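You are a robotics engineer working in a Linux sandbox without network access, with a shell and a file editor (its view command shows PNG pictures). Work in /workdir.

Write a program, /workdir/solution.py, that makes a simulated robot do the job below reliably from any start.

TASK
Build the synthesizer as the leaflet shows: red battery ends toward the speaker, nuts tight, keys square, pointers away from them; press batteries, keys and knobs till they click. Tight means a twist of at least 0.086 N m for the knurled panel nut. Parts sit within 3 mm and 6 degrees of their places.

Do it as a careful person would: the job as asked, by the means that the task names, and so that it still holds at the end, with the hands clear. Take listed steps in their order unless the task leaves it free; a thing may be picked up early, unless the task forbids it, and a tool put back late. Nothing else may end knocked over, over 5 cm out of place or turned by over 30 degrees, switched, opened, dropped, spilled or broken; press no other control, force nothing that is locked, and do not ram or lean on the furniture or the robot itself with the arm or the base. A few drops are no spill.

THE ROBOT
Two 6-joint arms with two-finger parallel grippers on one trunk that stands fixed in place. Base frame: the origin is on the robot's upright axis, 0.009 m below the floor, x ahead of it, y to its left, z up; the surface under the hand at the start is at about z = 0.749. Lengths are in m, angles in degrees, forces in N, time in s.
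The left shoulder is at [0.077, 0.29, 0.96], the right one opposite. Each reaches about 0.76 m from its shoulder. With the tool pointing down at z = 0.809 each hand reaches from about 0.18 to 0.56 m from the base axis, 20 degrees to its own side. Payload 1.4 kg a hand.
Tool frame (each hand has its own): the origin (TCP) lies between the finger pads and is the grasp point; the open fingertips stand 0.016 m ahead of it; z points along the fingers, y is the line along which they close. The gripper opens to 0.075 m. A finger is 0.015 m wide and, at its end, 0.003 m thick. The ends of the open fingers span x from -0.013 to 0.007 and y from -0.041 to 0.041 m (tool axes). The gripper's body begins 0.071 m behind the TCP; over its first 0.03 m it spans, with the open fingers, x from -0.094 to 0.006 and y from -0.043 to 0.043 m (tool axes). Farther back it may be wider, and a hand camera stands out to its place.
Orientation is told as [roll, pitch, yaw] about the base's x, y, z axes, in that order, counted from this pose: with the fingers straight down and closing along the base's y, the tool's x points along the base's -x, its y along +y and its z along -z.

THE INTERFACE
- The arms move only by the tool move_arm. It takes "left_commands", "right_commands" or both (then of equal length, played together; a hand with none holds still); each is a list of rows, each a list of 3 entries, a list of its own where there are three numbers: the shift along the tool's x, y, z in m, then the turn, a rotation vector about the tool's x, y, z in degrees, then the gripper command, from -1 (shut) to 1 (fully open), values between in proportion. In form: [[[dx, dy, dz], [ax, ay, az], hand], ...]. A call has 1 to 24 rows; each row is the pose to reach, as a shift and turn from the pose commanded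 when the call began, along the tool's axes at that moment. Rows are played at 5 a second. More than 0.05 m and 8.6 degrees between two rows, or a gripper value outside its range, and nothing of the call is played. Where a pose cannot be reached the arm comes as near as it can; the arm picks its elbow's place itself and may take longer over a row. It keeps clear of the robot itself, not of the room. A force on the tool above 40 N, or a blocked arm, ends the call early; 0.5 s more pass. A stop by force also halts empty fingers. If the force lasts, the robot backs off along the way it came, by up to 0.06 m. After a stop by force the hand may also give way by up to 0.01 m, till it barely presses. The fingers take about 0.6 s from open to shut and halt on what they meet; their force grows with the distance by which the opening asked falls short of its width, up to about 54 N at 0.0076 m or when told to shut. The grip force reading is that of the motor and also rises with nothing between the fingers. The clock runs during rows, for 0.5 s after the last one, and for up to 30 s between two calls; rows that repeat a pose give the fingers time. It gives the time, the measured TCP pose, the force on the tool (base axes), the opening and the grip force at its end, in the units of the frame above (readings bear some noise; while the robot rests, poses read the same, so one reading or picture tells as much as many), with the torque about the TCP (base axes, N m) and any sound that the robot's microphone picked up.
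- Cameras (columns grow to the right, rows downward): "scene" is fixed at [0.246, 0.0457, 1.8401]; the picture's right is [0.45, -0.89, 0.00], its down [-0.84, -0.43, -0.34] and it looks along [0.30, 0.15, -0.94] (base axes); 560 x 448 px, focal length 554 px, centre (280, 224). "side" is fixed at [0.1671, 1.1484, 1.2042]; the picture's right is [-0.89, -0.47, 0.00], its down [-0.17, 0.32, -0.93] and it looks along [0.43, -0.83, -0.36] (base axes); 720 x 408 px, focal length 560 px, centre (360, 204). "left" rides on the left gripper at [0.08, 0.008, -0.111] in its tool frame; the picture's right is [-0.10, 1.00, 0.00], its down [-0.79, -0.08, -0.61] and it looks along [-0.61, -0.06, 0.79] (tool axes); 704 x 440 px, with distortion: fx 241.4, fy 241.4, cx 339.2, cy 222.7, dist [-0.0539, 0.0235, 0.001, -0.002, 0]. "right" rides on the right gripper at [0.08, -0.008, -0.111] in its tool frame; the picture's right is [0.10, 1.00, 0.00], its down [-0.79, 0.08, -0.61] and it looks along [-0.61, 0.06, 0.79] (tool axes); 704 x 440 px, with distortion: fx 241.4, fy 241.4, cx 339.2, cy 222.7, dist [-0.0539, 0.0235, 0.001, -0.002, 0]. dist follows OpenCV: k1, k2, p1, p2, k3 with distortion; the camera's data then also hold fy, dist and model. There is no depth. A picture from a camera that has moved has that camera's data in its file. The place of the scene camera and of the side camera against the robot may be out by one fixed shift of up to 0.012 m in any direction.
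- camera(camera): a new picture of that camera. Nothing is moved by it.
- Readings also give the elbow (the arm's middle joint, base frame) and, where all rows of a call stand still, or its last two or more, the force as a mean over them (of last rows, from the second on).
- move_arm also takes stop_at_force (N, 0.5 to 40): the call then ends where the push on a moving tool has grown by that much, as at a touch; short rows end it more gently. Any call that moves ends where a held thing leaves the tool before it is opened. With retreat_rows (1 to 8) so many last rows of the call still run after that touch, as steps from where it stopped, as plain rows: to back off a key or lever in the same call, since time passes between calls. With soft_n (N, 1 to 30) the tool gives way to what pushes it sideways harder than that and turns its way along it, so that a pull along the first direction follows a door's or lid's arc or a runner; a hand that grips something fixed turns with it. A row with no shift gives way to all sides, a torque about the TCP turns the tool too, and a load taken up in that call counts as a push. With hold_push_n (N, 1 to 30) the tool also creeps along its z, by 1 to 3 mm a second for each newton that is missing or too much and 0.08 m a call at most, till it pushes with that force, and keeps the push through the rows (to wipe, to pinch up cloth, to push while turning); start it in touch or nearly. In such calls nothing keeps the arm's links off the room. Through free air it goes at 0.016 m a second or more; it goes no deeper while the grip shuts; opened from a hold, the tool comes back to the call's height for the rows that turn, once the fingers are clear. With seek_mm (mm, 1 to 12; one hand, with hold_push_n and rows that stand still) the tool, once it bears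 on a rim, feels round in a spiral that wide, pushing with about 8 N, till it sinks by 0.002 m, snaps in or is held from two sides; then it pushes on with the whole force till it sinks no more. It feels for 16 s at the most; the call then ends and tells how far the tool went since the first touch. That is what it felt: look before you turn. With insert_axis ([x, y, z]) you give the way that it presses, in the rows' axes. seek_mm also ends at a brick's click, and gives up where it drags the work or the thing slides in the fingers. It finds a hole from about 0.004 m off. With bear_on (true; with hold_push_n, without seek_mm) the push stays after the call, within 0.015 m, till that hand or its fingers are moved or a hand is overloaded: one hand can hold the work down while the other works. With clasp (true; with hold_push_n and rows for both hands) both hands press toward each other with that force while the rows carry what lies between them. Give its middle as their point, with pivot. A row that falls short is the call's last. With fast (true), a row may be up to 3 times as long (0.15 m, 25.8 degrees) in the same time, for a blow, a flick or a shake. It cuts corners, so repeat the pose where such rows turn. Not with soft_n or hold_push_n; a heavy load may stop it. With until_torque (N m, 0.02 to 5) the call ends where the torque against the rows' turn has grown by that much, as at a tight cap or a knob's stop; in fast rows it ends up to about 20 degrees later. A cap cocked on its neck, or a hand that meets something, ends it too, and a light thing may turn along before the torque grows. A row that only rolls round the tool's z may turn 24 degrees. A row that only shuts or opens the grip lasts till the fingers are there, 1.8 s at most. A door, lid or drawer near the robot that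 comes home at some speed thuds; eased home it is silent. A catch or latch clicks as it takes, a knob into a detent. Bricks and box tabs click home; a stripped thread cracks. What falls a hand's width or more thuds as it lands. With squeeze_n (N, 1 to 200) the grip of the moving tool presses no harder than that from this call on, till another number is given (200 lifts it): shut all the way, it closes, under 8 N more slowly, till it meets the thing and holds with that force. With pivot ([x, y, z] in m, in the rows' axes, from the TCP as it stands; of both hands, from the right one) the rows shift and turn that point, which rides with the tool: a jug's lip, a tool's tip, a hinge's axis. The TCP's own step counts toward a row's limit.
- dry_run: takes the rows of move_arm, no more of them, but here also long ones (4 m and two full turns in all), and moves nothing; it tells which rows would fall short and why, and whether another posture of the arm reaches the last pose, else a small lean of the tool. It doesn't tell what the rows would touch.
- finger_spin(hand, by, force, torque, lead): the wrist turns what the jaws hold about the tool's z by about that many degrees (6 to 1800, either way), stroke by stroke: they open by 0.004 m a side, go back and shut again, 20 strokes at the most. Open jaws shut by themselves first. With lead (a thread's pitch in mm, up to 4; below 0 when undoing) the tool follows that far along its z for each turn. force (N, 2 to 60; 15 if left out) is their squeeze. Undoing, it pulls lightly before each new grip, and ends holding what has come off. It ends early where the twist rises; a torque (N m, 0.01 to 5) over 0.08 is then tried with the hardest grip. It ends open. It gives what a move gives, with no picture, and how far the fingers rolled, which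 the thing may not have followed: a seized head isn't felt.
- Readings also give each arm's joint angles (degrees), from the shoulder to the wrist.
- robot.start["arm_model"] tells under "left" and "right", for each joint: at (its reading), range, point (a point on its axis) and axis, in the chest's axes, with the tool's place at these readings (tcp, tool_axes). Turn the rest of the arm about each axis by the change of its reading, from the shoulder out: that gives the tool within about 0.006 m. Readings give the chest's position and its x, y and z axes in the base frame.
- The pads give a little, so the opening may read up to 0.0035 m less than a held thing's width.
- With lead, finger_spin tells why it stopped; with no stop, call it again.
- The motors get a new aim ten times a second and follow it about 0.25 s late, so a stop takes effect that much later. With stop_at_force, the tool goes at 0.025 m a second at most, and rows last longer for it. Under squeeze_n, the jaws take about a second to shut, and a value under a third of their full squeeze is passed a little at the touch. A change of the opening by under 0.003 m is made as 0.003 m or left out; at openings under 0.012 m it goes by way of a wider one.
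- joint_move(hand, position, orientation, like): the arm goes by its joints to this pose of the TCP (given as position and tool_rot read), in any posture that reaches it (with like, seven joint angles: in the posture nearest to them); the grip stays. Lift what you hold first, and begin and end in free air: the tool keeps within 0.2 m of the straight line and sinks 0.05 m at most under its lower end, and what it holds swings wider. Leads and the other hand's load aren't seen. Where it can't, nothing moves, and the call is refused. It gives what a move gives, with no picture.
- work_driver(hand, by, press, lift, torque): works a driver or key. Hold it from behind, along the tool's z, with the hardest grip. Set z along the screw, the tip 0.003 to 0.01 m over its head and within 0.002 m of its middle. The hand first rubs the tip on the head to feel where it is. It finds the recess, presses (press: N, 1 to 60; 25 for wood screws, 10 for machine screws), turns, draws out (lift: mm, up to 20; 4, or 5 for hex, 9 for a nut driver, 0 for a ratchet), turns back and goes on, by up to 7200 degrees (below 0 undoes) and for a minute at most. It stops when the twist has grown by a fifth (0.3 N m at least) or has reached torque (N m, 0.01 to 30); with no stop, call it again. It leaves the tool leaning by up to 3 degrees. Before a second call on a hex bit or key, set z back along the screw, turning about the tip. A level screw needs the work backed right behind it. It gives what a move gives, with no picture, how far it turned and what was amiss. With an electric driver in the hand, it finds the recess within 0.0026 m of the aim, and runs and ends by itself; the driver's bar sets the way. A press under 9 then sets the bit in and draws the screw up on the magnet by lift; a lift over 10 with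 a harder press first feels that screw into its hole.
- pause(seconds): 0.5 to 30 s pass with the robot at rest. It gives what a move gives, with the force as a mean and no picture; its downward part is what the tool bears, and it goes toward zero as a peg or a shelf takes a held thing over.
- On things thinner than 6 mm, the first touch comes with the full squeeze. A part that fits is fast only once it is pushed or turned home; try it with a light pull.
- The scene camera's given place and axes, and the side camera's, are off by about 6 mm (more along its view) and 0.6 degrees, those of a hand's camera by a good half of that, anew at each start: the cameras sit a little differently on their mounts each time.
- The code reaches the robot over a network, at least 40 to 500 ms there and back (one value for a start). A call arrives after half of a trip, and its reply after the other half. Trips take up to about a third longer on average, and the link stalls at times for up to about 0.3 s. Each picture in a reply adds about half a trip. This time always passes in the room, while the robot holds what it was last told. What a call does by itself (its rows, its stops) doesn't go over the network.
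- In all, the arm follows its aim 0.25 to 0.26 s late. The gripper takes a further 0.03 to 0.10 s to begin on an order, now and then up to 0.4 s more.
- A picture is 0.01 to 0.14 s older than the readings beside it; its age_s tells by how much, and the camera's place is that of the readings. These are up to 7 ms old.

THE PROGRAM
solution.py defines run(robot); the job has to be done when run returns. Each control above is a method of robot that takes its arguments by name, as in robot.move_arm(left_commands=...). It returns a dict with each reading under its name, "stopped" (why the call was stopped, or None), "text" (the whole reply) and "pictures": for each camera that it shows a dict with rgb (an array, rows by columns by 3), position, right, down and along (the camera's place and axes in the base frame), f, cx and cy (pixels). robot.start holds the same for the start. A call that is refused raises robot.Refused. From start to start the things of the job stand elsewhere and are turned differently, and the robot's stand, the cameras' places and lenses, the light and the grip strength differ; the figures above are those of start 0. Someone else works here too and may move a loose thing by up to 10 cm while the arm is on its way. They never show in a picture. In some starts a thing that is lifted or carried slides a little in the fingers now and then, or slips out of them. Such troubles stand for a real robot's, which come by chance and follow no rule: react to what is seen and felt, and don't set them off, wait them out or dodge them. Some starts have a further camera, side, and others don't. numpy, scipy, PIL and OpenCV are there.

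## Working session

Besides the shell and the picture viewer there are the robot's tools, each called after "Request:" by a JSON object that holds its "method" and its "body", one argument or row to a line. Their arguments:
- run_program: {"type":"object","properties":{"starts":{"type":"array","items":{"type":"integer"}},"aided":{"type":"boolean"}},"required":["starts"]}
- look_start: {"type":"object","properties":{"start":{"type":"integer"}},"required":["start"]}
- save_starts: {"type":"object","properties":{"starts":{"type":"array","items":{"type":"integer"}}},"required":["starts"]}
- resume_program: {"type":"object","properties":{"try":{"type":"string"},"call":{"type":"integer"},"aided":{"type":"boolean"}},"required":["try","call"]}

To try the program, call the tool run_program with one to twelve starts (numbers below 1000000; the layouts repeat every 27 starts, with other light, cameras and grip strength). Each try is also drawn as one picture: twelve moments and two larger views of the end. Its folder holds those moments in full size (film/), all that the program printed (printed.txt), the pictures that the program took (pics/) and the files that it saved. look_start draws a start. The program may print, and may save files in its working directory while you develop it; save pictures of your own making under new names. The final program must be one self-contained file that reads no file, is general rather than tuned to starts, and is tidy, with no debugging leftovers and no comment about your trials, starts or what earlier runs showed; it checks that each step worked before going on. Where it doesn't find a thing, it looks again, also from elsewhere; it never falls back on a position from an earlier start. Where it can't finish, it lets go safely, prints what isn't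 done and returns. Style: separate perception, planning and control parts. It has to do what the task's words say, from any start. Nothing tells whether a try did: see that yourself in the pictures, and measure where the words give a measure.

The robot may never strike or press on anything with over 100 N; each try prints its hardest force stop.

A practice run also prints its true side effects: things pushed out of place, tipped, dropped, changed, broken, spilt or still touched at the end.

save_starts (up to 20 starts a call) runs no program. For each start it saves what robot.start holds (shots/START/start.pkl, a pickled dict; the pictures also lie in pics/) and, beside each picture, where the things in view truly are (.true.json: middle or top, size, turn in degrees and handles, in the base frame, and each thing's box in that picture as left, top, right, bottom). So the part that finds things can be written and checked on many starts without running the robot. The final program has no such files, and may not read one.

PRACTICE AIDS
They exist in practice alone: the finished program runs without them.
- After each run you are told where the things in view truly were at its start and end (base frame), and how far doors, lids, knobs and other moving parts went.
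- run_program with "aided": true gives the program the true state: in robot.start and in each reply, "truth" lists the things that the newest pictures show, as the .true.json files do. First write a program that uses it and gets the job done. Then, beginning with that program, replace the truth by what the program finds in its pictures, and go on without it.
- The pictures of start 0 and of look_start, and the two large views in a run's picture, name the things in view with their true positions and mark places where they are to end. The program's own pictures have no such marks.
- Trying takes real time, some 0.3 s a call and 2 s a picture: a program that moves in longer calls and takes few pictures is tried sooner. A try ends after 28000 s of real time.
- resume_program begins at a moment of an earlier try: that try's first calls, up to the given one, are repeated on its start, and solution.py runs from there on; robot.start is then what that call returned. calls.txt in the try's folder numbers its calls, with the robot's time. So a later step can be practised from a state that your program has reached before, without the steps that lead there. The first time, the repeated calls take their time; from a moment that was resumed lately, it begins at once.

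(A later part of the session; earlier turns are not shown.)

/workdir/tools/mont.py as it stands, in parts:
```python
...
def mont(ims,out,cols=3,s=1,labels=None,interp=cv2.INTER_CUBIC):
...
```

```bash
cd /workdir && cat parts/b_shapes.py parts/d_scene.py
```

```text
# =============================================================================
# Shapes: the kit, the trays and the gripper as sets of convex solids
# =============================================================================

COLOURS = {
    "wood": (120, 78, 60), "black": (45, 45, 48), "white": (235, 235, 230), "red": (200, 58, 50),
    "yellow": (215, 190, 45), "green": (65, 145, 76), "blue": (55, 90, 185), "teal": (72, 168, 133),
    "slate": (60, 60, 66), "pale": (190, 190, 185), "pine": (225, 200, 160), "felt": (119, 115, 112),
    "rubber": (20, 20, 20), None: (np.nan,) * 3}


class Solid:
    """The convex hull of points. Its silhouette shows in pictures, with creases also its sharp edges."""

    def __init__(self, points, colour=None, creases=False, weight=1.0):
        self.points = np.array(points, float)
        self.colour = colour
        hull = ConvexHull(self.points)
        planes = hull.equations
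        self.planes = planes[np.unique(planes.round(3) + 0.0, axis=0, return_index=True)[1]]
        pairs = np.c_[np.repeat(np.arange(len(planes)), 3), hull.neighbors.ravel()]
        corners = np.stack([np.roll(hull.simplices, k, 1) for k in (-1, -2)], -1).reshape(-1, 2)
        cosine = planes[pairs, :3].prod(1).sum(1)
        keep = (pairs[:, 0] < pairs[:, 1]) & (cosine < 0.9999) & (weight > 0)
        if np.ptp(self.points[:, Z]) < 0.4:
            keep &= (planes[pairs, Z] > 0.99).any(1)
            creases = True
        self.edges, self.sides = self.points[corners[keep]], planes[pairs[keep]]
        self.sharp = (cosine[keep] < 0.6) & creases
        self.weights = np.full(keep.sum(), weight)

    def hit(self, eye, rays):
        """How many ray lengths from the eye each ray enters; inf where it misses."""
        slope = rays @ self.planes[:, :3].T + 1e-12
        reach = -(self.planes[:, :3] @ eye + self.planes[:, 3]) / slope
        enter = np.where(slope < 0, reach, -np.inf).max(1)
        leave = np.where(slope > 0, reach, np.inf).min(1)
        return np.where((enter > 0) & (enter < leave), enter, np.inf)


def in_bounds(points, cloud, margin):
    return ((points > cloud.min(0) - margin) & (points < cloud.max(0) + margin)).all(1)


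class Shape:
    def __init__(self, solids):
        self.solids = solids
        self.points, self.edges, self.sides, self.sharp, self.weights = (
            np.concatenate([getattr(solid, field) for solid in solids])
            for field in ("points", "edges", "sides", "sharp", "weights"))
        self.centres = np.array([solid.points.mean(0) for solid in solids])
        self.radii = np.array([norm(s.points - c, axis=1).max() for s, c in zip(solids, self.centres)])
        self.radius = norm(self.points, axis=1).max()

    def cast(self, eye, rays, depth, colour):
        """Enters into depth and colour where this shape is the nearest that the rays meet."""
        towards = self.centres - eye
        near = (towards @ unit(rays).T) ** 2 > ((towards ** 2).sum(1) - self.radii ** 2)[:, None]
        for index in np.flatnonzero(near.any(1)):
            which = np.flatnonzero(near[index])
            reach = self.solids[index].hit(eye, rays[which])
            nearer = reach < depth[which]
            depth[which[nearer]] = reach[nearer]
            colour[which[nearer]] = COLOURS[self.solids[index].colour]

    def distance(self, points, most):
        """About how far each point lies outside the shape, up to most; below zero inside it."""
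        result = np.full(len(points), float(most))
        near = np.flatnonzero(in_bounds(points, self.points, most))
        nearby = points[near]
        for solid in self.solids if len(near) else []:
            which = near[in_bounds(nearby, solid.points, most)]
            result[which] = np.minimum(result[which], (points[which] @ solid.planes[:, :3].T + solid.planes[:, 3]).max(1))
        return result


def block(x, y, length, width, bottom, top, colour=None, bevel=0.0, **style):
    half = np.array([length, width, top - bottom]) / 2
    corners = np.array(list(itertools.product((-1, 1), repeat=3)))
    points = np.vstack([corners * (half - bevel * (1 - axis)) for axis in np.eye(3)])
    return Solid(points + [x, y, (top + bottom) / 2], colour, **style)


def lathe(x, y, profile, colour=None, facets=20, **style):
    """An upright round solid from (radius, height) pairs."""
    circle = turn(Z, np.arange(facets) * 360 / facets)[:, :3, X] * 1.008
    return Solid(np.vstack([circle * radius + [x, y, z] for radius, z in profile]), colour, **style)


def drum(x, y, radius, bottom, top, colour=None, **style):
    return lathe(x, y, [(radius, bottom), (radius, top)], colour, **style)


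STUDS = (-118, 118)
HOLDERS = (-70, -8)
SPEAKER_RING = 68
HOLE_PITCH = 40
KEY_PLACES = [(x, -14) for x in (-80, -40, 0, 40, 80)]
KNOB_PLACES = {"red": (-60, 13), "yellow": (-20, 13), "green": (20, 13), "blue": (60, 13)}
TRAY_HEIGHT = 8

# Where the parts belong in the plinth's frame, in the leaflet's order.
SEATS = [*shift(HOLDERS, 0, 28.7), shift(SPEAKER_RING, 0, 28.2), shift(z=42.3), shift(z=51.7), *shift(STUDS, 0, 61.2),
         *(shift(x, y, 63.2) for x, y in [*KNOB_PLACES.values(), *KEY_PLACES])]
SYMMETRIES = {"battery": turn(X, range(-30, 31, 10)), "speaker": turn(Z, range(0, 360, 15)),
              "nut": turn(Z, range(0, 360, 15)), "key": turn(Z, range(0, 360, 90))}
# Heights over a seat: at which a part touches nothing yet, and below which it has entered.
CLEAR_OF_SEAT = {"battery": 16, "speaker": 12, "board": 28, "panel": 20, "nut": 16, "knob": 17, "key": 15}
SUNK_IN = {"battery": 6.3, "speaker": 3, "board": 5, "panel": 5.5, "nut": 6.5, "knob": 5.5, "key": 3.5}
LONG_KINDS = ("tray", "plinth", "board", "panel")
CLICKING = ("battery", "knob", "key")
ON_STEMS = ("nut", "knob", "key")
NUT_PITCH, NUT_TRAVEL, NUT_TWIST, STROKE = 0.7, 5, 0.15, 94


def plinth_shape():
    solids = [block(0, 0, 260, 79.5, 0.5, 18, "wood", bevel=2, weight=0.5),
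              drum(SPEAKER_RING, 0, 14.9, 18, 22.3, "black"), drum(SPEAKER_RING, 0, 12.4, 22.3, 22.35, weight=0.3)]
    for x in STUDS:
        solids += [drum(x, 0, 5.4, 18, 41.5, facets=6), lathe(x, 0, [(2.35, 41.5), (2.35, 64.3), (1.3, 65.3)])]
    for x in HOLDERS:
        solids += [block(x, -25, 55.6, 14.5, 18, 18.1, "white"), block(x - 19.2, -25, 9.4, 2.4, 18, 18.2, "black"),
                   block(x + 19.2, -25, 9.4, 2.4, 18, 18.2, "red"), block(x + 19.2, -25, 2.4, 9.4, 18, 18.2, "red"),
                   block(x, 0, 55.6, 16.8, 18, 20.4, "black")]
        solids += [block(x + along, y, 5.8, 2.7, 18, 29.3, "black") for along in (-17, 17) for y in (-9.1, 9.1)]
        solids += [block(x + along, 0, 2.5, 9.3, 18, 32.3) for along in (-27.6, 27.6)]
    return Shape(solids)


def board_shape():
    solids = [block(0, 0, 252, 58, 0, 1.8, "green", weight=0.6)]
    for x in STUDS:
        solids += [drum(x, 0, 5.9, 1.8, 9.3, creases=True), drum(x, 0, 2.8, 9.3, 9.35)]
    for x, y in KEY_PLACES:
        solids += [block(x, y, 13.6, 13.6, 1.8, 9, "black"), lathe(x, y, [(3, 9), (3, 21.9), (1.5, 23.4)], "pale")]
    for x, y in KNOB_PLACES.values():
        solids += [block(x, y, 12.5, 12.5, 1.8, 8.8, "blue"), lathe(x, y, [(2.9, 8.8), (2.9, 22.7), (1.5, 24.1)])]
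    return Shape(solids)


def panel_shape():
    solids = [block(0, 0, 251.9, 57.9, 0, 3, "slate", weight=0.6)]
    solids += [drum(x, 0, 2.75, 3, 3.05) for x in STUDS] + [drum(x, y, 4.2, 3, 3.05) for x, y in KEY_PLACES]
    for colour, (x, y) in KNOB_PLACES.items():
        solids += [drum(x, y, 12.7, 3, 3.03, colour), drum(x, y, 9.7, 3, 3.06, "slate"), drum(x, y, 4.2, 3, 3.1)]
    return Shape(solids)


def battery_shape():
    """It lies along x, the red end ahead."""
    standing = [drum(0, 0, 7.1, -25, 12.3, "teal"), lathe(0, 0, [(7.1, 12.3), (7.1, 22.8), (6, 23.8)], "red")]
    return Shape([Solid(carry(turn(Y, 90), solid.points), solid.colour) for solid in standing])


def speaker_shape():
    return Shape([drum(0, 0, 11, -10, 1), drum(0, 0, 20, 1, 10), drum(0, 0, 17.5, 10, 10.05, "black")])


def nut_shape():
    """The knurled head, the collar under it and both ends of the bore."""
    return Shape([drum(0, 0, 8.25, -2.4, 6.3, creases=True), drum(0, 0, 5, -6.5, -2.4), drum(0, 0, 2.5, -6.55, -6.1),
                  drum(0, 0, 5, 6.3, 6.32, "pale", weight=0), drum(0, 0, 2.5, 6.3, 6.35, "black", weight=2.5)])


def key_shape():
    corners = [drum(x, y, 1.85, -4.4, 6.6, facets=12).points for x in (-7.1, 7.1) for y in (-7.1, 7.1)]
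    return Shape([Solid(np.vstack(corners), "white", creases=True), drum(0, 0, 5, -6.5, -4.4, "white", weight=0)])


def knob_shape(colour):
    """The body, and on it the pointer along y."""
    return Shape([lathe(0, 0, [(8.7, -8), (8.15, 7.9)], colour, creases=True),
                  block(0, 4, 2.65, 8.2, 8, 8.15, "black" if colour == "yellow" else "white", weight=2)])


def tray_shape(side):
    """Its felt floor and the wooden rests for the parts."""
    floor, pine = TRAY_HEIGHT, {"colour": "pine", "weight": 0.5}
    solids = [block(0, 0, 273, 260.5, 0, floor, creases=True, weight=0.3),
              block(0, 0, 264, 251, floor, floor + 0.05, "felt", weight=0.3)]
    if side == "right":
        return Shape(solids + [block(93.6, y, 48, 6.7, floor, 18, **pine) for y in (-100.7, 100.7)])
    solids += [block(49, y, 41, 7.2, floor, 18, **pine) for y in (-75.5, 75.5)]
    solids += [drum(-60.2, -90.5, 16.8, floor, 11.7, **pine), drum(-60.2, -90.5, 11.7, 11.7, 11.75, weight=0.5)]
    for y in (78.7, -7.1):
        solids += [block(-85.1, y, 11, 44, floor, 10.8, **pine)]
        solids += [block(-85.1 + a, y + b, 3, 6, floor, 18.3, **pine) for a in (-9, 9) for b in (-17, 17)]
    return Shape(solids)


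# A finger from tip to root: z, front x, back x, inner y and outer y from the pad's plane.
FINGER = np.array([[14, 5.6, -5, 0, 2.7], [-12, 5.3, -27.8, 0.5, 7.5],
                   [-51.4, 5.9, -65, 3.9, 23.1], [-66, 5.7, -65, 2.8, 23.6]])
FINGERTIP = 14.5


@functools.cache
def finger_shape(opening):
    def section(index, sign):
        z, front, back, inner, outer = FINGER[index]
        return [(x, sign * (opening / 2 + y), z)
                for x, y in ((front, inner), (back, inner), (front, outer), (back, 0.7 * outer))]
    solids = [Solid(section(k, sign) + section(k + 1, sign), "rubber", weight=k < 2)
              for sign in (-1, 1) for k in range(3)]
    return Shape(solids + [block(-44, 0, 100, 100, -95, -64, "rubber", weight=0),
                           drum(-44, 0, 35, -260, -95, "rubber", facets=8, weight=0)])


def hand_points(openings):
    """Points all over the gripper and its camera for each opening, and the room that each point should keep."""
    heights = np.array([FINGERTIP, 12, 9, 5, 0, -6, -13, -21, -30, -40, -50])
    front, back, inner, outer = (np.interp(-heights, -FINGER[:, 0], column) for column in FINGER.T[1:])
    edges = ((front, inner), (back, inner), (front, outer), (back, 0.7 * outer), ((front + back) / 2, 0.9 * outer))
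    finger = np.vstack([np.c_[x, y, heights] for x, y in edges]) + np.multiply.outer(openings, [[0, 0.5, 0]])
    rest = np.array([*itertools.product((-110, -95, -80), np.linspace(-43, 43, 6), [-71]), (55, 0, -118),
                     *itertools.product((-62, -40, -17, 6), (-43, 43), [-71]),
                     *itertools.product((74, 88, 102), (-20, -7, 7, 20), [-108])])
    points = np.concatenate([finger, finger * [1, -1, 1], np.broadcast_to(rest, finger.shape[:-2] + rest.shape)], -2)
    return points, 0.055 * (FINGERTIP - points[..., Z])
def read_tool(reply, side):
    """The tool's pose as the motors read it."""
    rotation = Rotation.from_euler("xyz", reply[side + "_tool_rot"], degrees=True).as_matrix()
    return pose(rotation, np.multiply(reply[side + "_position"], 1000)) @ FINGERS_DOWN


Shot = namedtuple("Shot", "side picture joints opening")
View = namedtuple("View", "picture camera")
FAINTLY_SEEN, CLEARLY_SEEN = 0.28, 0.42


class Scene:
    """All that is known about the arms, their cameras and the things on the table."""
    TABLE_HEIGHT = 743

    def __init__(self, start):
        self.belief = belief = Belief()
        self.arms = {side: ArmModel(belief, side) for side in SHOULDERS}
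        self.mounts, self.cameras, self.fingers = {}, {}, {}
        self.table = Body(belief, "table").put(None, shift(z=self.TABLE_HEIGHT), doubt((0, 0, 10), 0))
        self.trays = [Body(belief, side + " tray", tray_shape(side)) for side in SHOULDERS]
        self.plinth = Body(belief, "plinth", plinth_shape())
        self.batteries = [Body(belief, "battery", battery_shape()) for _ in HOLDERS]
        self.speaker = Body(belief, "speaker", speaker_shape())
        self.board = Body(belief, "circuit board", board_shape())
        self.panel = Body(belief, "front panel", panel_shape())
        self.nuts = [Body(belief, "nut", nut_shape()) for _ in STUDS]
        self.knobs = [Body(belief, colour + " knob", knob_shape(colour)) for colour in KNOB_PLACES]
        self.keys = [Body(belief, "key", key_shape()) for _ in KEY_PLACES]
        self.parts = [self.plinth, *self.batteries, self.speaker, self.board, self.panel,
                      *self.nuts, *self.knobs, *self.keys]
        self.readings = start
        self.catch_up()
        for side, arm in self.arms.items():
            self.mounts[side] = inv(read_tool(start, side)) @ Picture(start["pictures"][side]).reported
            self.cameras[side] = Body(belief, "camera").put(arm, self.mounts[side], doubt((2, 2, 4), 0.25))
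            self.fingers[side] = Body(belief, "fingers").put(arm, np.eye(4), doubt(0.3, 0.1))

    def catch_up(self):
        """Sets the arms' models to the latest readings."""
        for side, arm in self.arms.items():
            arm.read(solve_joints(side, read_tool(self.readings, side)), 1000 * self.readings[side + "_opening"])

    def shot(self, side, data):
        picture = Picture(data)
        joints = solve_joints(side, picture.reported @ inv(self.mounts[side]))
        return Shot(side, picture, joints, self.arms[side].opening)

    def recall(self, shot):
        """Sets the arm's model to the moment of a shot; gives the picture with the camera's pose."""
        self.arms[shot.side].read(shot.joints, shot.opening)
        return View(shot.picture, self.cameras[shot.side].pose)

    def mask_gripper(self, shot):
        shot.picture.covered[:] = 0
        shot.picture.cover(finger_shape(round(shot.opening)), inv(self.cameras[shot.side].local))

    def known(self, without=None):
        """The things whose place is known, save one and what it carries."""
        return [body for body in self.trays + self.parts if body.parent and without not in (body, body.parent)]

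    def layers(self):
        """The plinth and the long parts on it, topmost first."""
        return [body for body in (self.panel, self.board) if body.parent is self.plinth] + [self.plinth]

    def floor(self, points, without=None):
        """The height of the table, or of the long things on it, at each point."""
        points = np.c_[points[:, :2], np.full(len(points), self.table.pose[Z, 3])]
        above = points.mean(0) + 1e5 * UP
        placed = [(body.shape, shift(*-above) @ body.pose) for body in self.known(without) if body.kind in LONG_KINDS]
        depth, _ = trace(placed, points - above)
        return points[:, Z] + 1e5 * (1 - np.minimum(depth, 1))

    def gaps(self, points, most, without=None):
        """How far each point lies from the nearest known thing, up to most."""
        result = np.minimum(points[:, Z] - self.table.pose[Z, 3], most)
        for body in self.known(without):
            near = np.flatnonzero(in_bounds(points, carry(body.pose, body.shape.points), most))
            result[near] = np.minimum(result[near], body.shape.distance(carry(inv(body.pose), points[near]), most))
        return result

    def occupied(self, points, radius):
        """Whether a known small part lies that near to each point, or just under it."""
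        middles = [body.pose[:3, 3] for body in self.known() if body.kind not in LONG_KINDS]
        offsets = np.reshape(middles, (-1, 3)) - points[..., None, :]
        return ((norm(offsets[..., :2], axis=-1) < radius) & (abs(offsets[..., Z]) < 22)).any(-1)

    def beyond_trays(self, points):
        """Whether each point lies farther out than the tray next to it, as the leaflet with its drawings does."""
        offsets = np.array([carry(inv(tray.pose), points) for tray in self.trays if tray.parent] or [0 * points])
        return np.choose(norm(offsets, axis=2).argmin(0), offsets[..., X]) > 175

    def placed(self, camera, without):
        """The shapes around, with their views in a camera."""
        return [(body.shape, inv(camera) @ body.pose) for body in self.known() if body is not without]

    def measure(self, shot, body):
        """Fits a body to a shot; a fit far from what was expected scores less."""
        camera = self.cameras[shot.side]
        expected, _, spread = self.belief.expect(camera, body)
        fit = locate(shot.picture, body.shape, self.placed(camera.pose, body), expected, spread)
        return fit._replace(score=fit.score and fit.score / (1 + (self.belief.surprise(camera, body, fit) / 7) ** 4))

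    def track(self, shot, body, least=CLEARLY_SEEN, share=0.0, leeway=None):
        """Corrects all estimates by a body's edges in a shot; gives the fit, or None if it isn't seen there.

        The leeway is how far the body may have moved; that is granted only where it fits clearly better.
        """
        fit = self.measure(shot, body)
        if leeway is not None:
            movable = self.plinth if body in self.layers() else body
            movable.loosen(leeway)
            elsewhere = self.measure(shot, body)
            if elsewhere.score > max(fit.score + 0.1, CLEARLY_SEEN) and elsewhere.share > max(0.7 * fit.share, share, 0.15):
                fit = elsewhere
            else:
                movable.loosen(-leeway)
        if fit.score < least or fit.share < share:
            return None
        self.belief.fuse(self.cameras[shot.side], body, fit)
        return fit

    def track_fingers(self, shot):
        """Finds how the camera sits on its hand from the fingers' outline."""
        self.fingers[shot.side].shape = finger_shape(shot.opening)
        return self.track(shot, self.fingers[shot.side], 0.6)
```

```bash
cd /workdir && cat parts/g_control.py; cat build.py; ls tools dev 2>/dev/null | tr '\n' ' '
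```

```text
# =============================================================================
# Control: moving one arm
# =============================================================================

class Setback(Exception):
    """A step has not worked; the job looks again and tries anew."""


class Displaced(Setback):
    """The plinth has been moved."""


class Lost(Exception):
    """The job can't go on."""


class Arm:
    """The joints are soft and stick, so fine moves carry a small, fading shake that works them loose."""
    FRICTION = np.array([0.3, 0.75, -0.55, 0.35, 0.45, 0.35])
    STIFFNESS = np.array([80, 80, 80, 10, 10, 5])
    TRAVEL_HEIGHT = 95
    STRETCHED_ELBOW = 62

    def __init__(self, robot, scene, side, team):
        self.robot, self.scene, self.side, self.team = robot, scene, side, team
        self.model = scene.arms[side]
        self.aim, self.aim_known = self.model.reading, False
        self.droop = np.array([0, 0, -0.2, 0.1, -0.05, 0])
        self.opening = 75
        self.load = None
        self.snapped = False

    def tool_at(self, joints):
        return joint_frames(self.side, joints)[-1]

    def order(self, control, **arguments):
        try:
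            reply = self.scene.readings = control(**arguments)
        except self.robot.Refused as refusal:
            raise Setback(str(refusal)) from refusal
        self.scene.catch_up()
        self.snapped |= any(sound in str(reply.get("heard")) for sound in ("snap", "click"))
        if reply["stopped"]:
            for arm in self.team.values():
                arm.aim, arm.aim_known = arm.model.reading, False
            raise Setback(reply["stopped"])

    def play(self, path, **options):
        """Plays joint angles, one set to a row; tells whether the arm could follow them to the end."""
        for first in range(0, len(path), 24):
            batch, start = path[first:first + 24], self.tool_at(self.aim)
            twists = [twist_between(start, self.tool_at(joints)) for joints in batch]
            rows = [[(t[:3] / 1000).tolist(), np.degrees(t[3:]).tolist(), self.opening / 37.5 - 1] for t in twists]
            self.order(self.robot.move_arm, **{self.side + "_commands": rows}, **options)
            fell_short = re.search(r"row (\d+): [^)]*short by", self.scene.readings["text"])
            if fell_short:
                self.aim, self.aim_known = [self.aim, *batch][int(fell_short[1]) - 1], False
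                return False
            self.aim = batch[-1]
        return True

    def steps(self, waypoints, mm=40, degrees=7):
        """The way from the present aim through the waypoints, cut into rows."""
        path = []
        for start, end in zip([self.aim, *waypoints], waypoints):
            tools = [self.tool_at(joints) for joints in np.linspace(start, end, 5)]
            twists = np.array([twist_between(a, b) for a, b in zip(tools, tools[1:])])
            count = 4 * max(norm(twists[:, :3], axis=1).max() / mm, np.degrees(norm(twists[:, 3:], axis=1)).max() / degrees)
            path += list(np.linspace(start, end, int(np.ceil(count - 1e-3)) + 1)[1:])
        return path

    def way_up(self, joints, mm):
        """The shift that raises the tool that much; from under the beam it also leads outward."""
        ahead, _ = beam_room(self.tool_at(joints))
        return shift(np.clip(-ahead, 0, mm), 0, mm)

    def raised(self, joints, mm):
        """Joint angles for the tool that much higher; at full stretch the shoulder lifts it."""
        higher = solve_joints(self.side, self.way_up(joints, mm) @ self.tool_at(joints))
        if ((higher > JOINT_LOW - 1) & (higher < JOINT_HIGH + 1)).all():
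            return higher
        reach = norm((self.tool_at(joints)[:3, 3] - SHOULDERS[self.side])[:2])
        return joints - np.eye(6)[1] * np.degrees(mm / reach)

    def aloft(self, joints):
        """The same posture, raised till hand and load pass over everything."""
        points = hand_points(75)[0]
        if self.load:
            points = np.vstack([points, carry(self.load.local, self.load.shape.points)])
        lowest = carry(self.model.askew @ self.tool_at(joints + self.model.errors[0]), points)[:, Z].min()
        return self.raised(joints, max(self.scene.table.pose[Z, 3] + self.TRAVEL_HEIGHT - lowest, 0))

    def jump(self, joints):
        """A move in free air that needs no knowledge of the present aim."""
        tool = self.tool_at(joints)
        angles = Rotation.from_matrix((tool @ FINGERS_DOWN)[:3, :3]).as_euler("xyz", degrees=True)
        self.order(self.robot.joint_move, hand=self.side, position=(tool[:3, 3] / 1000).tolist(),
                   orientation=angles.tolist())
        self.aim, self.aim_known = joints, True

    def travel(self, joints):
        """Up, across and down."""
        if not self.aim_known:
            self.play(self.steps([self.raised(self.aloft(self.aim), 20)]))
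            self.jump(self.aim)
        across = np.linspace(self.aim, joints, 2 + int(abs(joints - self.aim).max() / 25))
        if self.play(self.steps([self.aloft(between) for between in across] + [joints]) + [joints]):
            self.aim_known = abs(self.aim - self.model.reading).max() < 4
        else:
            with contextlib.suppress(Setback):
                self.jump(self.aloft(joints))
                self.play(self.steps([joints]))

    def hover(self, tool, height=HOVER):
        self.travel(self.raised(self.joints_for(tool), height))

    def lift(self, mm):
        self.play(self.steps([self.raised(self.aim, mm)], 12))

    def joints_for(self, tool):
        joints = self.model.reading_for(tool)
        if not np.isfinite(joints).all():
            raise Setback("out of reach")
        return joints + self.droop

    def shaken(self, path, strength=2.5):
        sizes = np.r_[np.full(len(path), strength), np.linspace(3, 0.8, 12), 0]
        rows = path + (path or [self.aim])[-1:] * 13
        return list(rows + np.outer(sizes * (-1) ** np.arange(len(rows), 0, -1), self.FRICTION))

    def ease(self, tool, mm=8):
        """A slow, shaken move; gives by how much the tool has missed its aim."""
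        arrived = self.play(self.shaken(self.steps([self.joints_for(tool)], mm, 2)))
        if not arrived or "leant on" in self.scene.readings["text"]:
            self.aim_known = False
            raise Setback("something is in the arm's way")
        return self.model.pose[:3, 3] - tool[:3, 3]

    def settle(self, tool, within=0.6):
        """Brings the tool to a pose in free air; learns how far the joints droop there, or else what their aim is."""
        for _ in range(3):
            miss = self.ease(tool)
            lag = self.aim - self.model.reading - self.droop
            if self.aim_known and norm(miss) < 8:
                self.droop += 0.25 * lag
            else:
                self.aim, self.aim_known = self.aim - 0.7 * lag, False
            if norm(miss) < within:
                break

    def reach(self, tool):
        """Brings the tool to a pose close to things, making up for what it misses by; gives the last miss.

        A stretched arm ends each move some mm off by chance, shaken or not, so it is only nudged till it is there.
        """
        bias, misses = np.zeros(3), [self.ease(tool)]
        for slack in np.linspace(1, 1.8, 14):
            miss, heights = misses[-1], np.array(misses)[-3:, Z]
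            arrived = norm(miss[:2]) < 1.3 * slack and abs(miss[Z] + 0.4) < 1.6 * slack
            if arrived or len(misses) > 2 and heights.min() > 1 and np.ptp(heights) < 0.8:
                break
            bias = (bias - 0.5 * miss.clip(-4, 4)).clip(-7, 7)
            if self.aim[2] < self.STRETCHED_ELBOW:
                self.play([self.joints_for(shift(*bias) @ tool)])
            else:
                self.ease(shift(*bias) @ tool)
            misses.append(self.model.pose[:3, 3] - tool[:3, 3])
        return misses[-1]

    def open_to(self, opening):
        self.opening, self.load = opening, None
        self.play([self.aim] * 2)

    def grip(self, squeeze):
        """Shuts the jaws and gives their opening. A part that shifts as they close may stop the call."""
        self.opening, joints = 0, self.aim
        try:
            self.play([joints] * 2, squeeze_n=squeeze)
        except Setback:
            self.play([joints] * 4, squeeze_n=squeeze)
        return self.model.opening

    def yielding(self, force):
        """How far the joints give way while the fingertips push with this force."""
        frames = joint_frames(self.side, self.model.reading)
        tip = carry(frames[-1], [0, 0, FINGERTIP])[0]
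        return np.degrees(np.r_[force, np.cross(tip, force)] @ joint_twists(frames) / 1000 / self.STIFFNESS)

    def press(self, forces):
        """Pushes down harder and harder till something snaps home, and eases off again."""
        touching = self.model.reading + self.droop
        for force in forces:
            if self.snapped or not self.play(self.steps([touching + self.yielding(-force * UP)], 6, 3)):
                break
        self.play(self.steps([touching], 12, 4))

    def rub(self, tool, inner, outer):
        """Rubs the load around a pose in a widening spiral, bearing down lightly."""
        bearing = self.yielding(-2.5 * UP)
        offsets = turn(Z, np.arange(24) * 30)[:, :3, X] * np.linspace(inner, outer, 24)[:, None]
        path = [self.joints_for(shift(*offset) @ tool) + bearing for offset in offsets]
        self.play(self.shaken(path)[:23] + path[-1:])

    def pull(self, start, end):
        """Draws the fingertips from one pose to another while they bear down, leading them till they are there."""
        bearing, way, begun = self.yielding(-3 * UP), (end - start)[:3, 3], self.model.pose
        self.play(self.steps([self.joints_for(start) + bearing], 6, 2))
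        for lead in range(-8, 25, 4):
            self.play(self.shaken(self.steps([self.joints_for(shift(*lead * unit(way)) @ end) + bearing], 3, 2), 1))
            if (self.model.pose - begun)[:3, 3] @ unit(way) > norm(way) - 3:
                break
        self.play(self.steps([self.model.reading + self.droop], 12, 4))

    def wind(self, path):
        """Turns what the jaws hold along a path, leading the joints by their friction; tells whether it resisted."""
        try:
            self.play(list(path + 0.8 * abs(self.FRICTION) * np.tanh(np.gradient(path, axis=0) / 0.15))[1:], until_torque=0.11)
        except Setback:
            return True
        return False

    def wrench(self, joints, twist):
        """Turns on clockwise in small steps; tells whether the wrist came to bear this twist, friction aside."""
        self.play([joints] * 2, squeeze_n=200)
        for _ in range(10):
            self.play([self.aim + 0.7 * np.eye(6)[5]] * 2)
            if np.radians((self.aim - self.model.reading - self.FRICTION)[5]) * self.STIFFNESS[5] > twist:
                return True
        return False
import sys,glob
src='\n\n'.join(open(f).read() for f in sorted(glob.glob('/workdir/parts/[a-y]_*.py')))
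for f in sys.argv[1:]: src+='\n\n'+open(f'/workdir/dev/{f}.py').read()
compile(src,'solution.py','exec'); open('/workdir/solution.py','w').write(src); print(src.count('\n'),'lines')
import symtable,builtins
top=symtable.symtable(src,'s','exec'); names={s.get_name() for s in top.get_symbols() if s.is_assigned() or s.is_imported()}|set(dir(builtins))
def walk(t):
    for s in t.get_symbols():
        if s.is_global() and s.get_name() not in names: print('UNDEFINED',s.get_name(),'in',t.get_name())
    for c in t.get_children(): walk(c)
walk(top)
dev: aid.py e1.py e10.py e11.py e2.py e3.py e4.py e5.py e6.py e7.py e8.py e9.py job.py log.py verdict.py  tools: an1.py appr.py blk.py boot.py bore.py bore2.py bp0.py bt.py bt.sh cal0.py cases.py ch.py crop.py ctx.sh dith.py ed.py end.py fi0.py fi1.py fin.py find0.py find1.py held.py id.py ident.py ident2.py inhand.py ins.py ins2.py jerr.py jl.py kin0.py kz.py lag.py lf.sh lg.sh lib.py mkscenes.py mont.py mount.py mv.py nutc.py pc.py pl0.py plan0.py replay.py sc.py simplan.py small.py ss.py st.py stack.py stack2.py surv.py sv.py sv2.py tray.py tri.sh truth.py tune.py ways.py zoom.py 
```

```bash
cd /workdir && sed -n 560,640p runs/039_start198/calls.txt | cut -c1-150; ls runs/039_start198/pics | tail -5; cat runs/039_start198/pics/$(ls runs/039_start198/pics | grep json | tail -1) | head -40; cat dev/log.py | head -120
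```

```text
560 1530.4 s move_arm
561 1530.7 s camera
562 1534.9 s move_arm
563 1537.2 s move_arm
564 1543.8 s move_arm
565 1545.5 s move_arm
566 1549.5 s move_arm
567 1550.0 s camera
568 1554.0 s move_arm
569 1555.9 s move_arm
570 1557.2 s move_arm
571 1558.5 s move_arm
572 1559.8 s move_arm
573 1561.1 s move_arm
574 1562.5 s move_arm
575 1563.7 s move_arm
576 1565.0 s move_arm
577 1566.3 s move_arm
578 1567.7 s move_arm
579 1569.0 s move_arm
580 1570.2 s move_arm
581 1571.5 s move_arm
582 1573.0 s move_arm
583 1574.5 s move_arm
584 1574.8 s camera
585 1578.8 s move_arm
586 1582.5 s move_arm
587 1584.4 s move_arm
588 1585.5 s move_arm
589 1586.9 s move_arm
590 1588.2 s move_arm
591 1589.5 s move_arm
592 1590.8 s move_arm
593 1592.1 s move_arm
594 1593.5 s move_arm
595 1594.7 s move_arm
596 1596.0 s move_arm
597 1597.2 s move_arm
598 1598.7 s move_arm
599 1600.0 s move_arm
600 1601.4 s move_arm
601 1603.0 s move_arm
602 1603.3 s camera
603 1607.3 s move_arm
604 1611.0 s move_arm
605 1613.0 s move_arm
606 1614.3 s move_arm
607 1615.5 s move_arm
608 1616.8 s move_arm
609 1618.1 s move_arm
610 1619.5 s move_arm
611 1620.8 s move_arm
612 1622.2 s move_arm
613 1623.4 s move_arm
614 1624.8 s move_arm
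615 1626.1 s move_arm
616 1627.6 s move_arm
617 1629.1 s move_arm
618 1629.4 s camera
619 1631.0 s move_arm
620 1632.1 s joint_move
621 1635.7 s move_arm
622 1636.7 s move_arm
623 1637.8 s joint_move
624 1641.5 s move_arm
625 1641.8 s camera
626 1645.0 s move_arm
627 1645.4 s camera
628 1649.0 s move_arm
629 1649.5 s camera
630 1660.7 s move_arm
631 1662.0 s move_arm
632 1667.9 s move_arm
633 1669.2 s move_arm
634 1669.7 s camera
635 1671.2 s move_arm
636 1672.6 s move_arm
637 1678.3 s move_arm
638 1679.4 s move_arm
639 1683.0 s move_arm
640 1683.4 s camera
955_right.png
958_right.json
958_right.png
963_right.json
963_right.png
{"position": [0.2783, -0.1222, 0.9065], "right": [-0.403, 0.9146, -0.0345], "down": [0.7082, 0.3355, 0.6212], "along": [0.5798, 0.2259, -0.7829], "f": 241.4, "cx": 339.2, "cy": 222.7, "fy": 241.4, "dist": [-0.0539, 0.0235, 0.001, -0.002, 0], "model": "radial", "age_s": 0.03}# ---- dev harness
import pickle, time, os, traceback
np.set_printoptions(precision=2,suppress=True,linewidth=170); cv2.setNumThreads(1)
_F=None
def log(*a):
    global _F
    if _F is None: _F=open('log.txt','w')
    print(*a,file=_F,flush=True)
class Spy:
    def __init__(s,robot):
        s.robot=robot; s.start=robot.start; s.Refused=robot.Refused; s.n=0; s.last=robot.start; s.f=open('replies.pkl','wb'); pickle.dump(robot.start,s.f)
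    def __getattr__(s,name):
        def call(**kw):
            s.n+=1
            try: r=getattr(s.robot,name)(**kw)
            except s.Refused as e: log('  #',s.n,name,'REFUSED',e); pickle.dump((name,kw,str(e)),s.f); raise
            keep=dict(r); keep['pictures']={c:{**p,'rgb':cv2.imencode('.png',p['rgb'],[cv2.IMWRITE_PNG_COMPRESSION,1])[1]} for c,p in r['pictures'].items()}
            pickle.dump((name,kw,keep),s.f); s.f.flush()
            if name!='camera':
                s.last=r; t=[l for l in r['text'].split('\n') if l and not l.startswith(('left_','right_','chest','time','stop')) and 'joints allow' not in l]
                if t or r['stopped']: log('  #',s.n,name,r['time'],(r['stopped'] or '').split('): ')[-1][:60],t)
            return r
        return call
class Hybrid:
    def __init__(s,robot):
        st=os.getcwd().split('start')[-1].split('_')[0]
        run,n=[l.split() for l in open('/workdir/resume.txt') if l.split()[0].split('start')[-1].split('_')[0]==st][-1]
        f=open(f'/workdir/runs/{run}/replies.pkl','rb'); s.start=pickle.load(f); s.R=[pickle.load(f) for _ in range(int(n))]; s.robot=robot; s.Refused=robot.Refused; s.last=s.start
    def __getattr__(s,name):
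        def call(**kw):
            while name=='camera' and s.R and s.R[0][0]!='camera': s.R.pop(0)
            if not s.R: return getattr(s.robot,name)(**kw)
            if name!='camera' and s.R[0][0]=='camera': return s.last
            r=s.R.pop(0)[2]
            if not s.R: log('=== LIVE')
            if isinstance(r,str): raise s.Refused(r)
            if name!='camera': s.last=r
            return {**r,'pictures':{c:{**p,'rgb':cv2.imdecode(p['rgb'],1)} for c,p in r['pictures'].items()}}
        return call
def rel(a,b):
    t=twist_between(a,b); return np.r_[t[:3],np.degrees(t[3:])]
def tpose(t):
    T=shift(*np.multiply(t['centre'],1000))@turn(Z,t['yaw']); k=t['name'].split()[-1]
    return T@{'plinth':shift(z=-33),'board':shift(z=-12),'panel':shift(z=-1.5)}.get(k,np.eye(4))
def polar(h,az,r,z,tilt=0,yaw=0): return shift(*SHOULDERS[h][:2],z)@turn(Z,az)@shift(r)@turn(Z,yaw)@turn(Y,-tilt)@FINGERS_DOWN
_final_run=globals().get("run")
def run(robot):
    t0=time.process_time(); spy=Spy(Hybrid(robot) if robot.start['time']>0 else robot)
    try: main(spy)
    except Exception: log(traceback.format_exc()); print('CRASH')
    import resource; log('mem',resource.getrusage(resource.RUSAGE_SELF).ru_maxrss//1024,'cpu',round(time.process_time()-t0),'calls',spy.n,'time',spy.last['time'])
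```

```bash
cd /workdir && sed -n 640,905p runs/039_start198/calls.txt | awk '{printf "%s", substr($4,1,1)} END{print ""}'; ls runs/039_start198/pics | grep png | awk -F_ '$1>640' | tr '\n' ' '; cat tools/mont.py; cat dev/job.py | head -80
```

```text
cmcmcmmmmcmmcmmmmmmmcmcmcmmmcmmcmmmmmmmmmmmcmcmcmmmcmmmcmmmmmmmcmcmcmmmcmmcmmmmmmmcmcmcmcmcmmmmcmmmmcmcmcmcmcmmmmcmmmmcmcmcmcmcmmmmcmmmmcmcmcmcmcmmmmcmmmmcmcmcmcmmcmmmmcmmmmcmcmcmcmcmmmmcmmmmcmcmcmcmcmmmmcmmmmcmcmcmcmcmmmmcmmmmcmcmcmcmcmmmmcmmmmcmcmcmcmmcmmmmcmmmmmm
659_left.png 675_left.png 682_right.png 684_right.png 686_right.png 691_left.png 697_right.png 700_right.png 702_right.png 707_left.png 710_left.png 718_right.png 720_right.png 722_right.png 726_left.png 730_left.png 742_right.png 744_right.png 746_right.png 750_left.png 754_left.png 762_right.png 764_right.png 766_right.png 771_left.png 774_left.png 782_right.png 784_right.png 786_right.png 788_right.png 790_right.png 795_right.png 800_right.png 802_right.png 804_right.png 806_right.png 809_right.png 814_right.png 819_right.png 821_right.png 823_right.png 825_right.png 827_right.png 832_right.png 837_right.png 839_right.png 841_right.png 843_right.png 845_right.png 850_right.png 856_right.png 858_right.png 860_right.png 862_right.png 865_right.png 870_right.png 875_right.png 877_right.png 879_right.png 881_right.png 883_right.png 888_right.png 893_right.png 895_right.png 897_right.png 900_right.png 902_right.png 907_right.png 912_right.png 914_right.png 916_right.png 918_right.png 920_right.png 925_right.png 930_right.png 932_right.png 934_right.png 936_right.png 938_right.png 943_right.png 949_right.png 951_right.png 953_right.png 955_right.png 958_right.png 963_right.png import numpy as np, cv2
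def mont(ims,out,cols=3,s=1,labels=None,interp=cv2.INTER_CUBIC):
    ims=[cv2.resize(np.ascontiguousarray(i),None,fx=s,fy=s,interpolation=interp if s>=1 else cv2.INTER_AREA) for i in ims]
    h=max(i.shape[0] for i in ims);w=max(i.shape[1] for i in ims)
    cols=min(cols,len(ims))
    W=np.zeros((h*((len(ims)+cols-1)//cols),w*cols,3),np.uint8)
    for k,i in enumerate(ims):
        if i.ndim==2: i=np.dstack([i]*3)
        i=np.ascontiguousarray(i)
        if labels is not None: cv2.putText(i,str(labels[k]),(3,14),0,.5,(255,255,0),1)
        W[k//cols*h:k//cols*h+i.shape[0],k%cols*w:k%cols*w+i.shape[1]]=i
    cv2.imwrite(out,W[...,::-1])
_job_run=_final_run
def _ypr(T): return Rotation.from_matrix(T[:3,:3]).as_euler('ZYX',True).round(1)
def _true(b):
    c=[t for t in _TR[0] or [] if b.name in t['name']]
    if not c or not b.parent: return ''
    t=min(c,key=lambda t:norm(tpose(t)[:3,3]-b.pose[:3,3])); return f"[true d {(b.pose[:3,3]-tpose(t)[:3,3]).round(1)} yaw {wrapped(heading(b.pose[:,0])-t['yaw']):.1f} tilt {t['tilt']}]"
_TR=[None]; _SPY=[None]; _A=[None]
def _body(b): return f"{b.name} in {getattr(b.parent,'name',getattr(b.parent,'side',None))} {b.local[:3,3].round(1)} {_ypr(b.local)}"
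def _fmt(a):
    if isinstance(a,Body): return a.name
    if isinstance(a,Move): return f"Move({a.cost:.1f} {a.side} w{a.grasp.width:.0f} t{180-lean(a.grasp.grips):.0f} x{a.grasp.grips[0,3]:.0f} {'final' if a.final else 'relay'} to {a.goal[:3,3].round()} {heading(a.goal[:,0]):.0f})"
    if isinstance(a,(bool,np.bool_,int,str)): return str(a)
    if isinstance(a,float): return f'{a:.1f}'
    if isinstance(a,np.ndarray) and a.ndim==1: return str(a.round(1))
    return ''
def _wrap(cls,name,pre=False,post=None):
    f=getattr(cls,name)
    def g(self,*a,**k):
        if pre: log(f'> {name}',*map(_fmt,a),f"#{_SPY[0].n} t{_SPY[0].last['time']:.0f}")
        try: r=f(self,*a,**k)
        except (Setback,Lost) as e:
            if not hasattr(e,'seen'): e.seen=1; log('!!',name,type(e).__name__,e,f'#{_SPY[0].n}')
            raise
        if post: log(f'   {name}',_fmt(r),post(self,*a))
        return r
    setattr(cls,name,g)
def _after_survey(self): return ''.join(f'\n      {_body(b)} {_true(b)}' for b in self.scene.trays+self.scene.parts)
for _n in ('bring_plinth','install'): _wrap(Assembly,_n,True)
_wrap(Assembly,'plan')
def sits(kind,miss,*a,_f=sits):
    r=_f(kind,miss,*a); import sys; p=sys._getframe(1).f_locals['part']; log(f'   sits {r} {rel(np.eye(4),miss).round(1)} {_true(p)}'); return r
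_wrap(Assembly,'amiss',True)
for _n in ('pick','lay','drag','fit','push_home','tighten','recover'): _wrap(Hands,_n,True,(lambda *a:'') if _n in('fit','push_home') else None)
_wrap(Hands,'see_load',post=lambda s,arm,shot:rel(np.eye(4),arm.load.local@s.taken_from.grasp.grips).round(1))
_wrap(Lookout,'survey',True,_after_survey)
_wrap(Lookout,'inspect',True,lambda s,p,*a:_body(p)+_true(p))
_wrap(Finder,'long_thing',post=lambda s,b,*a:_body(b))
def _rub(self,tool,a,b,_f=Arm.rub):
    _f(self,tool,a,b); log('   rub',(self.model.pose-tool)[:3,3].round(1))
Arm.rub=_rub
_wrap(Arm,'grip',post=lambda *a:'')
_wrap(Arm,'press',post=lambda s,f:f'snapped {s.snapped}')
_wrap(Arm,'wrench',post=lambda s,*a:f"lag {(s.aim-s.model.reading)[5]:.1f} T {s.scene.readings[s.side+'_ft_torque']}")
def _ease(self,tool,mm=8,_f=Arm.ease):
    r=_f(self,tool,mm)
    import sys; L=sys._getframe(1).f_locals
    if mm<8 or norm(r)>2: log('   ease',mm,r.round(1),f"o{L['offset']}" if 'offset' in L else '')
    return r
Arm.ease=_ease
_CAP=4300
def _track(self,shot,body,*a,_f=Scene.track,**k):
    r=_f(self,shot,body,*a,**k); import sys
    if body.kind!='fingers' and sys._getframe(1).f_code.co_name not in('views','follow','long_thing'):
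        f=r or self.measure(shot,body); log(f"     see #{_SPY[0].n} {body.kind} {'' if r else 'NO '}{f.score:.2f}/{f.share:.2f}")
    return r
Scene.track=_track
def _sight(self,part,views,count,near,rise,_f=Finder.sightings):
    r=_f(self,part,views,count,near,rise); log('     sight',part.name,round(rise),*[f'{s.score:.2f}@{s.place[0,3]:.0f},{s.place[1,3]:.0f},t{lean(s.place):.0f}' for s in sorted(r,key=lambda s:-s.score)[:count+1]]); return r
Finder.sightings=_sight
def _init(self,robot,_f=Assembly.__init__): _A[0]=self; _f(self,robot)
Assembly.__init__=_init
_SF=[]
def _shot(s,side,d,_f=Scene.shot):
    if not _SF: _SF.append(open('states.pkl','wb'))
    names={id(b):i for i,b in enumerate(s.belief.members)}
    pickle.dump((_SPY[0].n,[s.belief.covariance]+[(names.get(id(b.parent)),b.local) if hasattr(b,'local') else (b.errors,b.reading,b.opening) for b in s.belief.members]),_SF[0]); _SF[0].flush()
    return _f(s,side,d)
Scene.shot=_shot
def _install(self,part,seat,*a,_f=Assembly.install):
    try: _f(self,part,seat,*a)
    except Lost:
        if part.kind not in('nut','knob','key'): raise
        log('!! SKIPPED',part.name); print('SKIPPED',part.name); self.to_do.remove(part); part.parent=part.parent or self.scene.table
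Assembly.install=_install; Assembly.ATTEMPTS=8
def main(robot):
    _SPY[0]=robot; cam=robot.camera
    def camera(**k):
        if robot.last['time']>_CAP: raise KeyError('TIME')
        r=cam(**k); _TR[0]=r.get('truth'); return r
    robot.camera=camera
```

```bash
cd /workdir && cat > tools/pm.py <<'E'
import sys,glob,cv2
sys.path.insert(0,'/workdir/tools')
from mont import mont
run=sys.argv[1]; s=float(sys.argv[2]); cols=int(sys.argv[3]); ns=sys.argv[4:]
fs=[glob.glob(f'/workdir/runs/{run}/pics/{int(n):03d}_*.png')[0] for n in ns]
mont([cv2.imread(f)[...,::-1] for f in fs],'/tmp/a.png',cols,s,[f.split('/')[-1] for f in fs])
E
python tools/pm.py 039_start198 0.55 3 682 684 686 691 700 707 710 726 730 750 774 784 790 795 958
```

```text
(no output)
```

View /tmp/a.png

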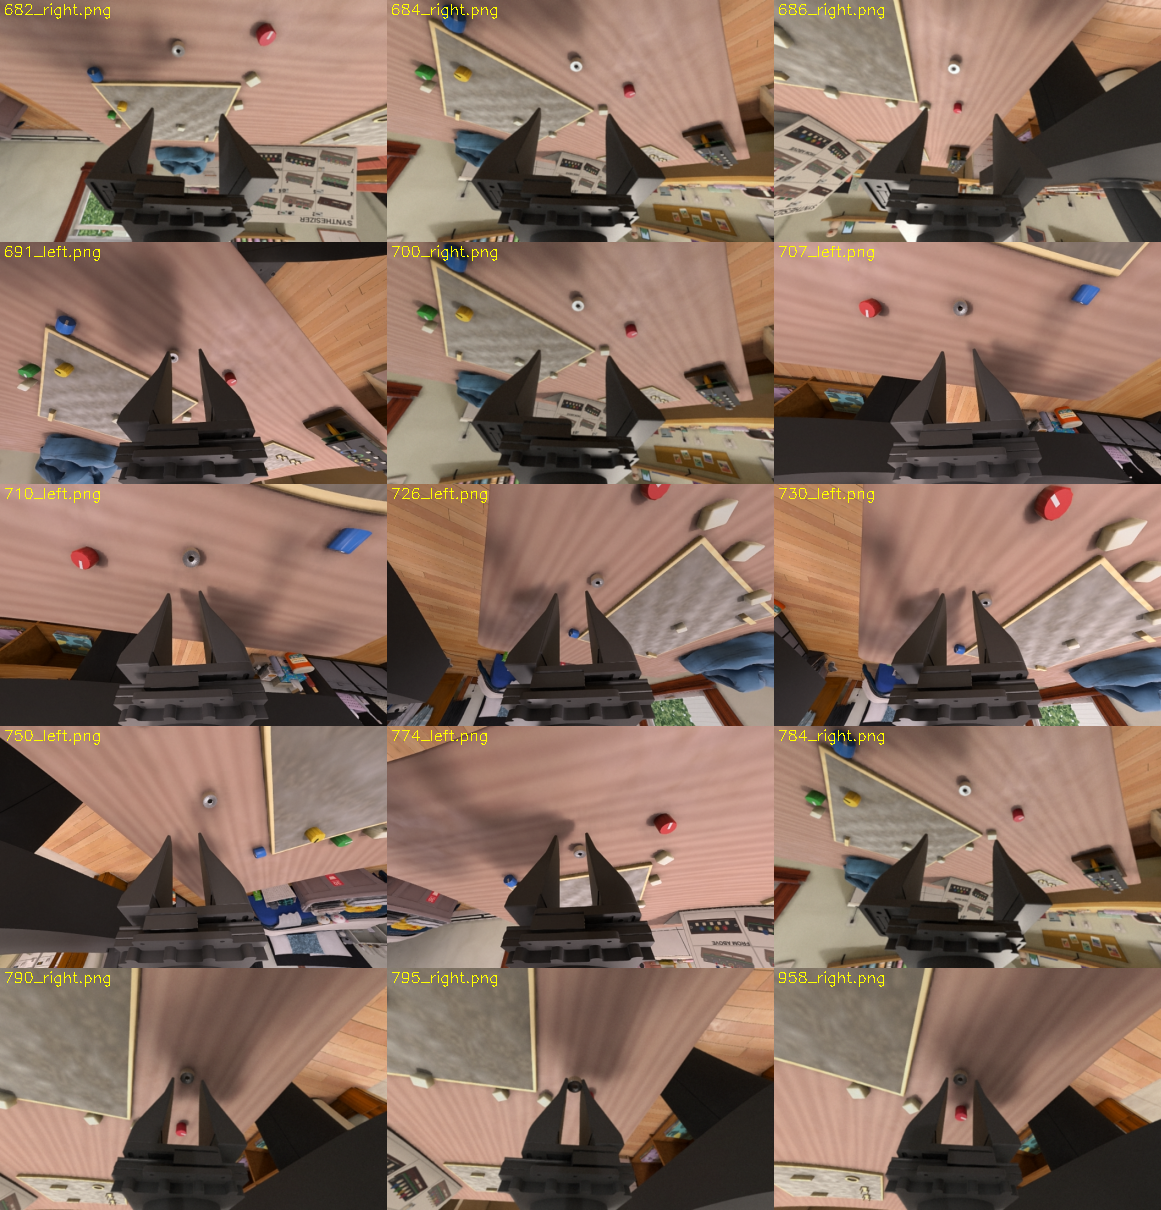

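```bash
cd /workdir && ls runs/039_start206/pics | grep png | awk -F_ '$1>110 && $1<260' | sed 's/_left.png/L/;s/_right.png/R/' | tr '\n' ' '; python build.py log job verdict
```

```text
117L 120L 122L 124L 126L 132L 137L 147L 150L 152L 154L 158L 164L 170L 173L 175L 177L 182L 194L 196L 198L 201L 203L 205L 207L 209L 211L 213L 215L 217L 220L 222L 227R 229R 231R 233R 235R 237R 240R 242R 244R 248L 250L 252L 255L 259L 2496 lines
```

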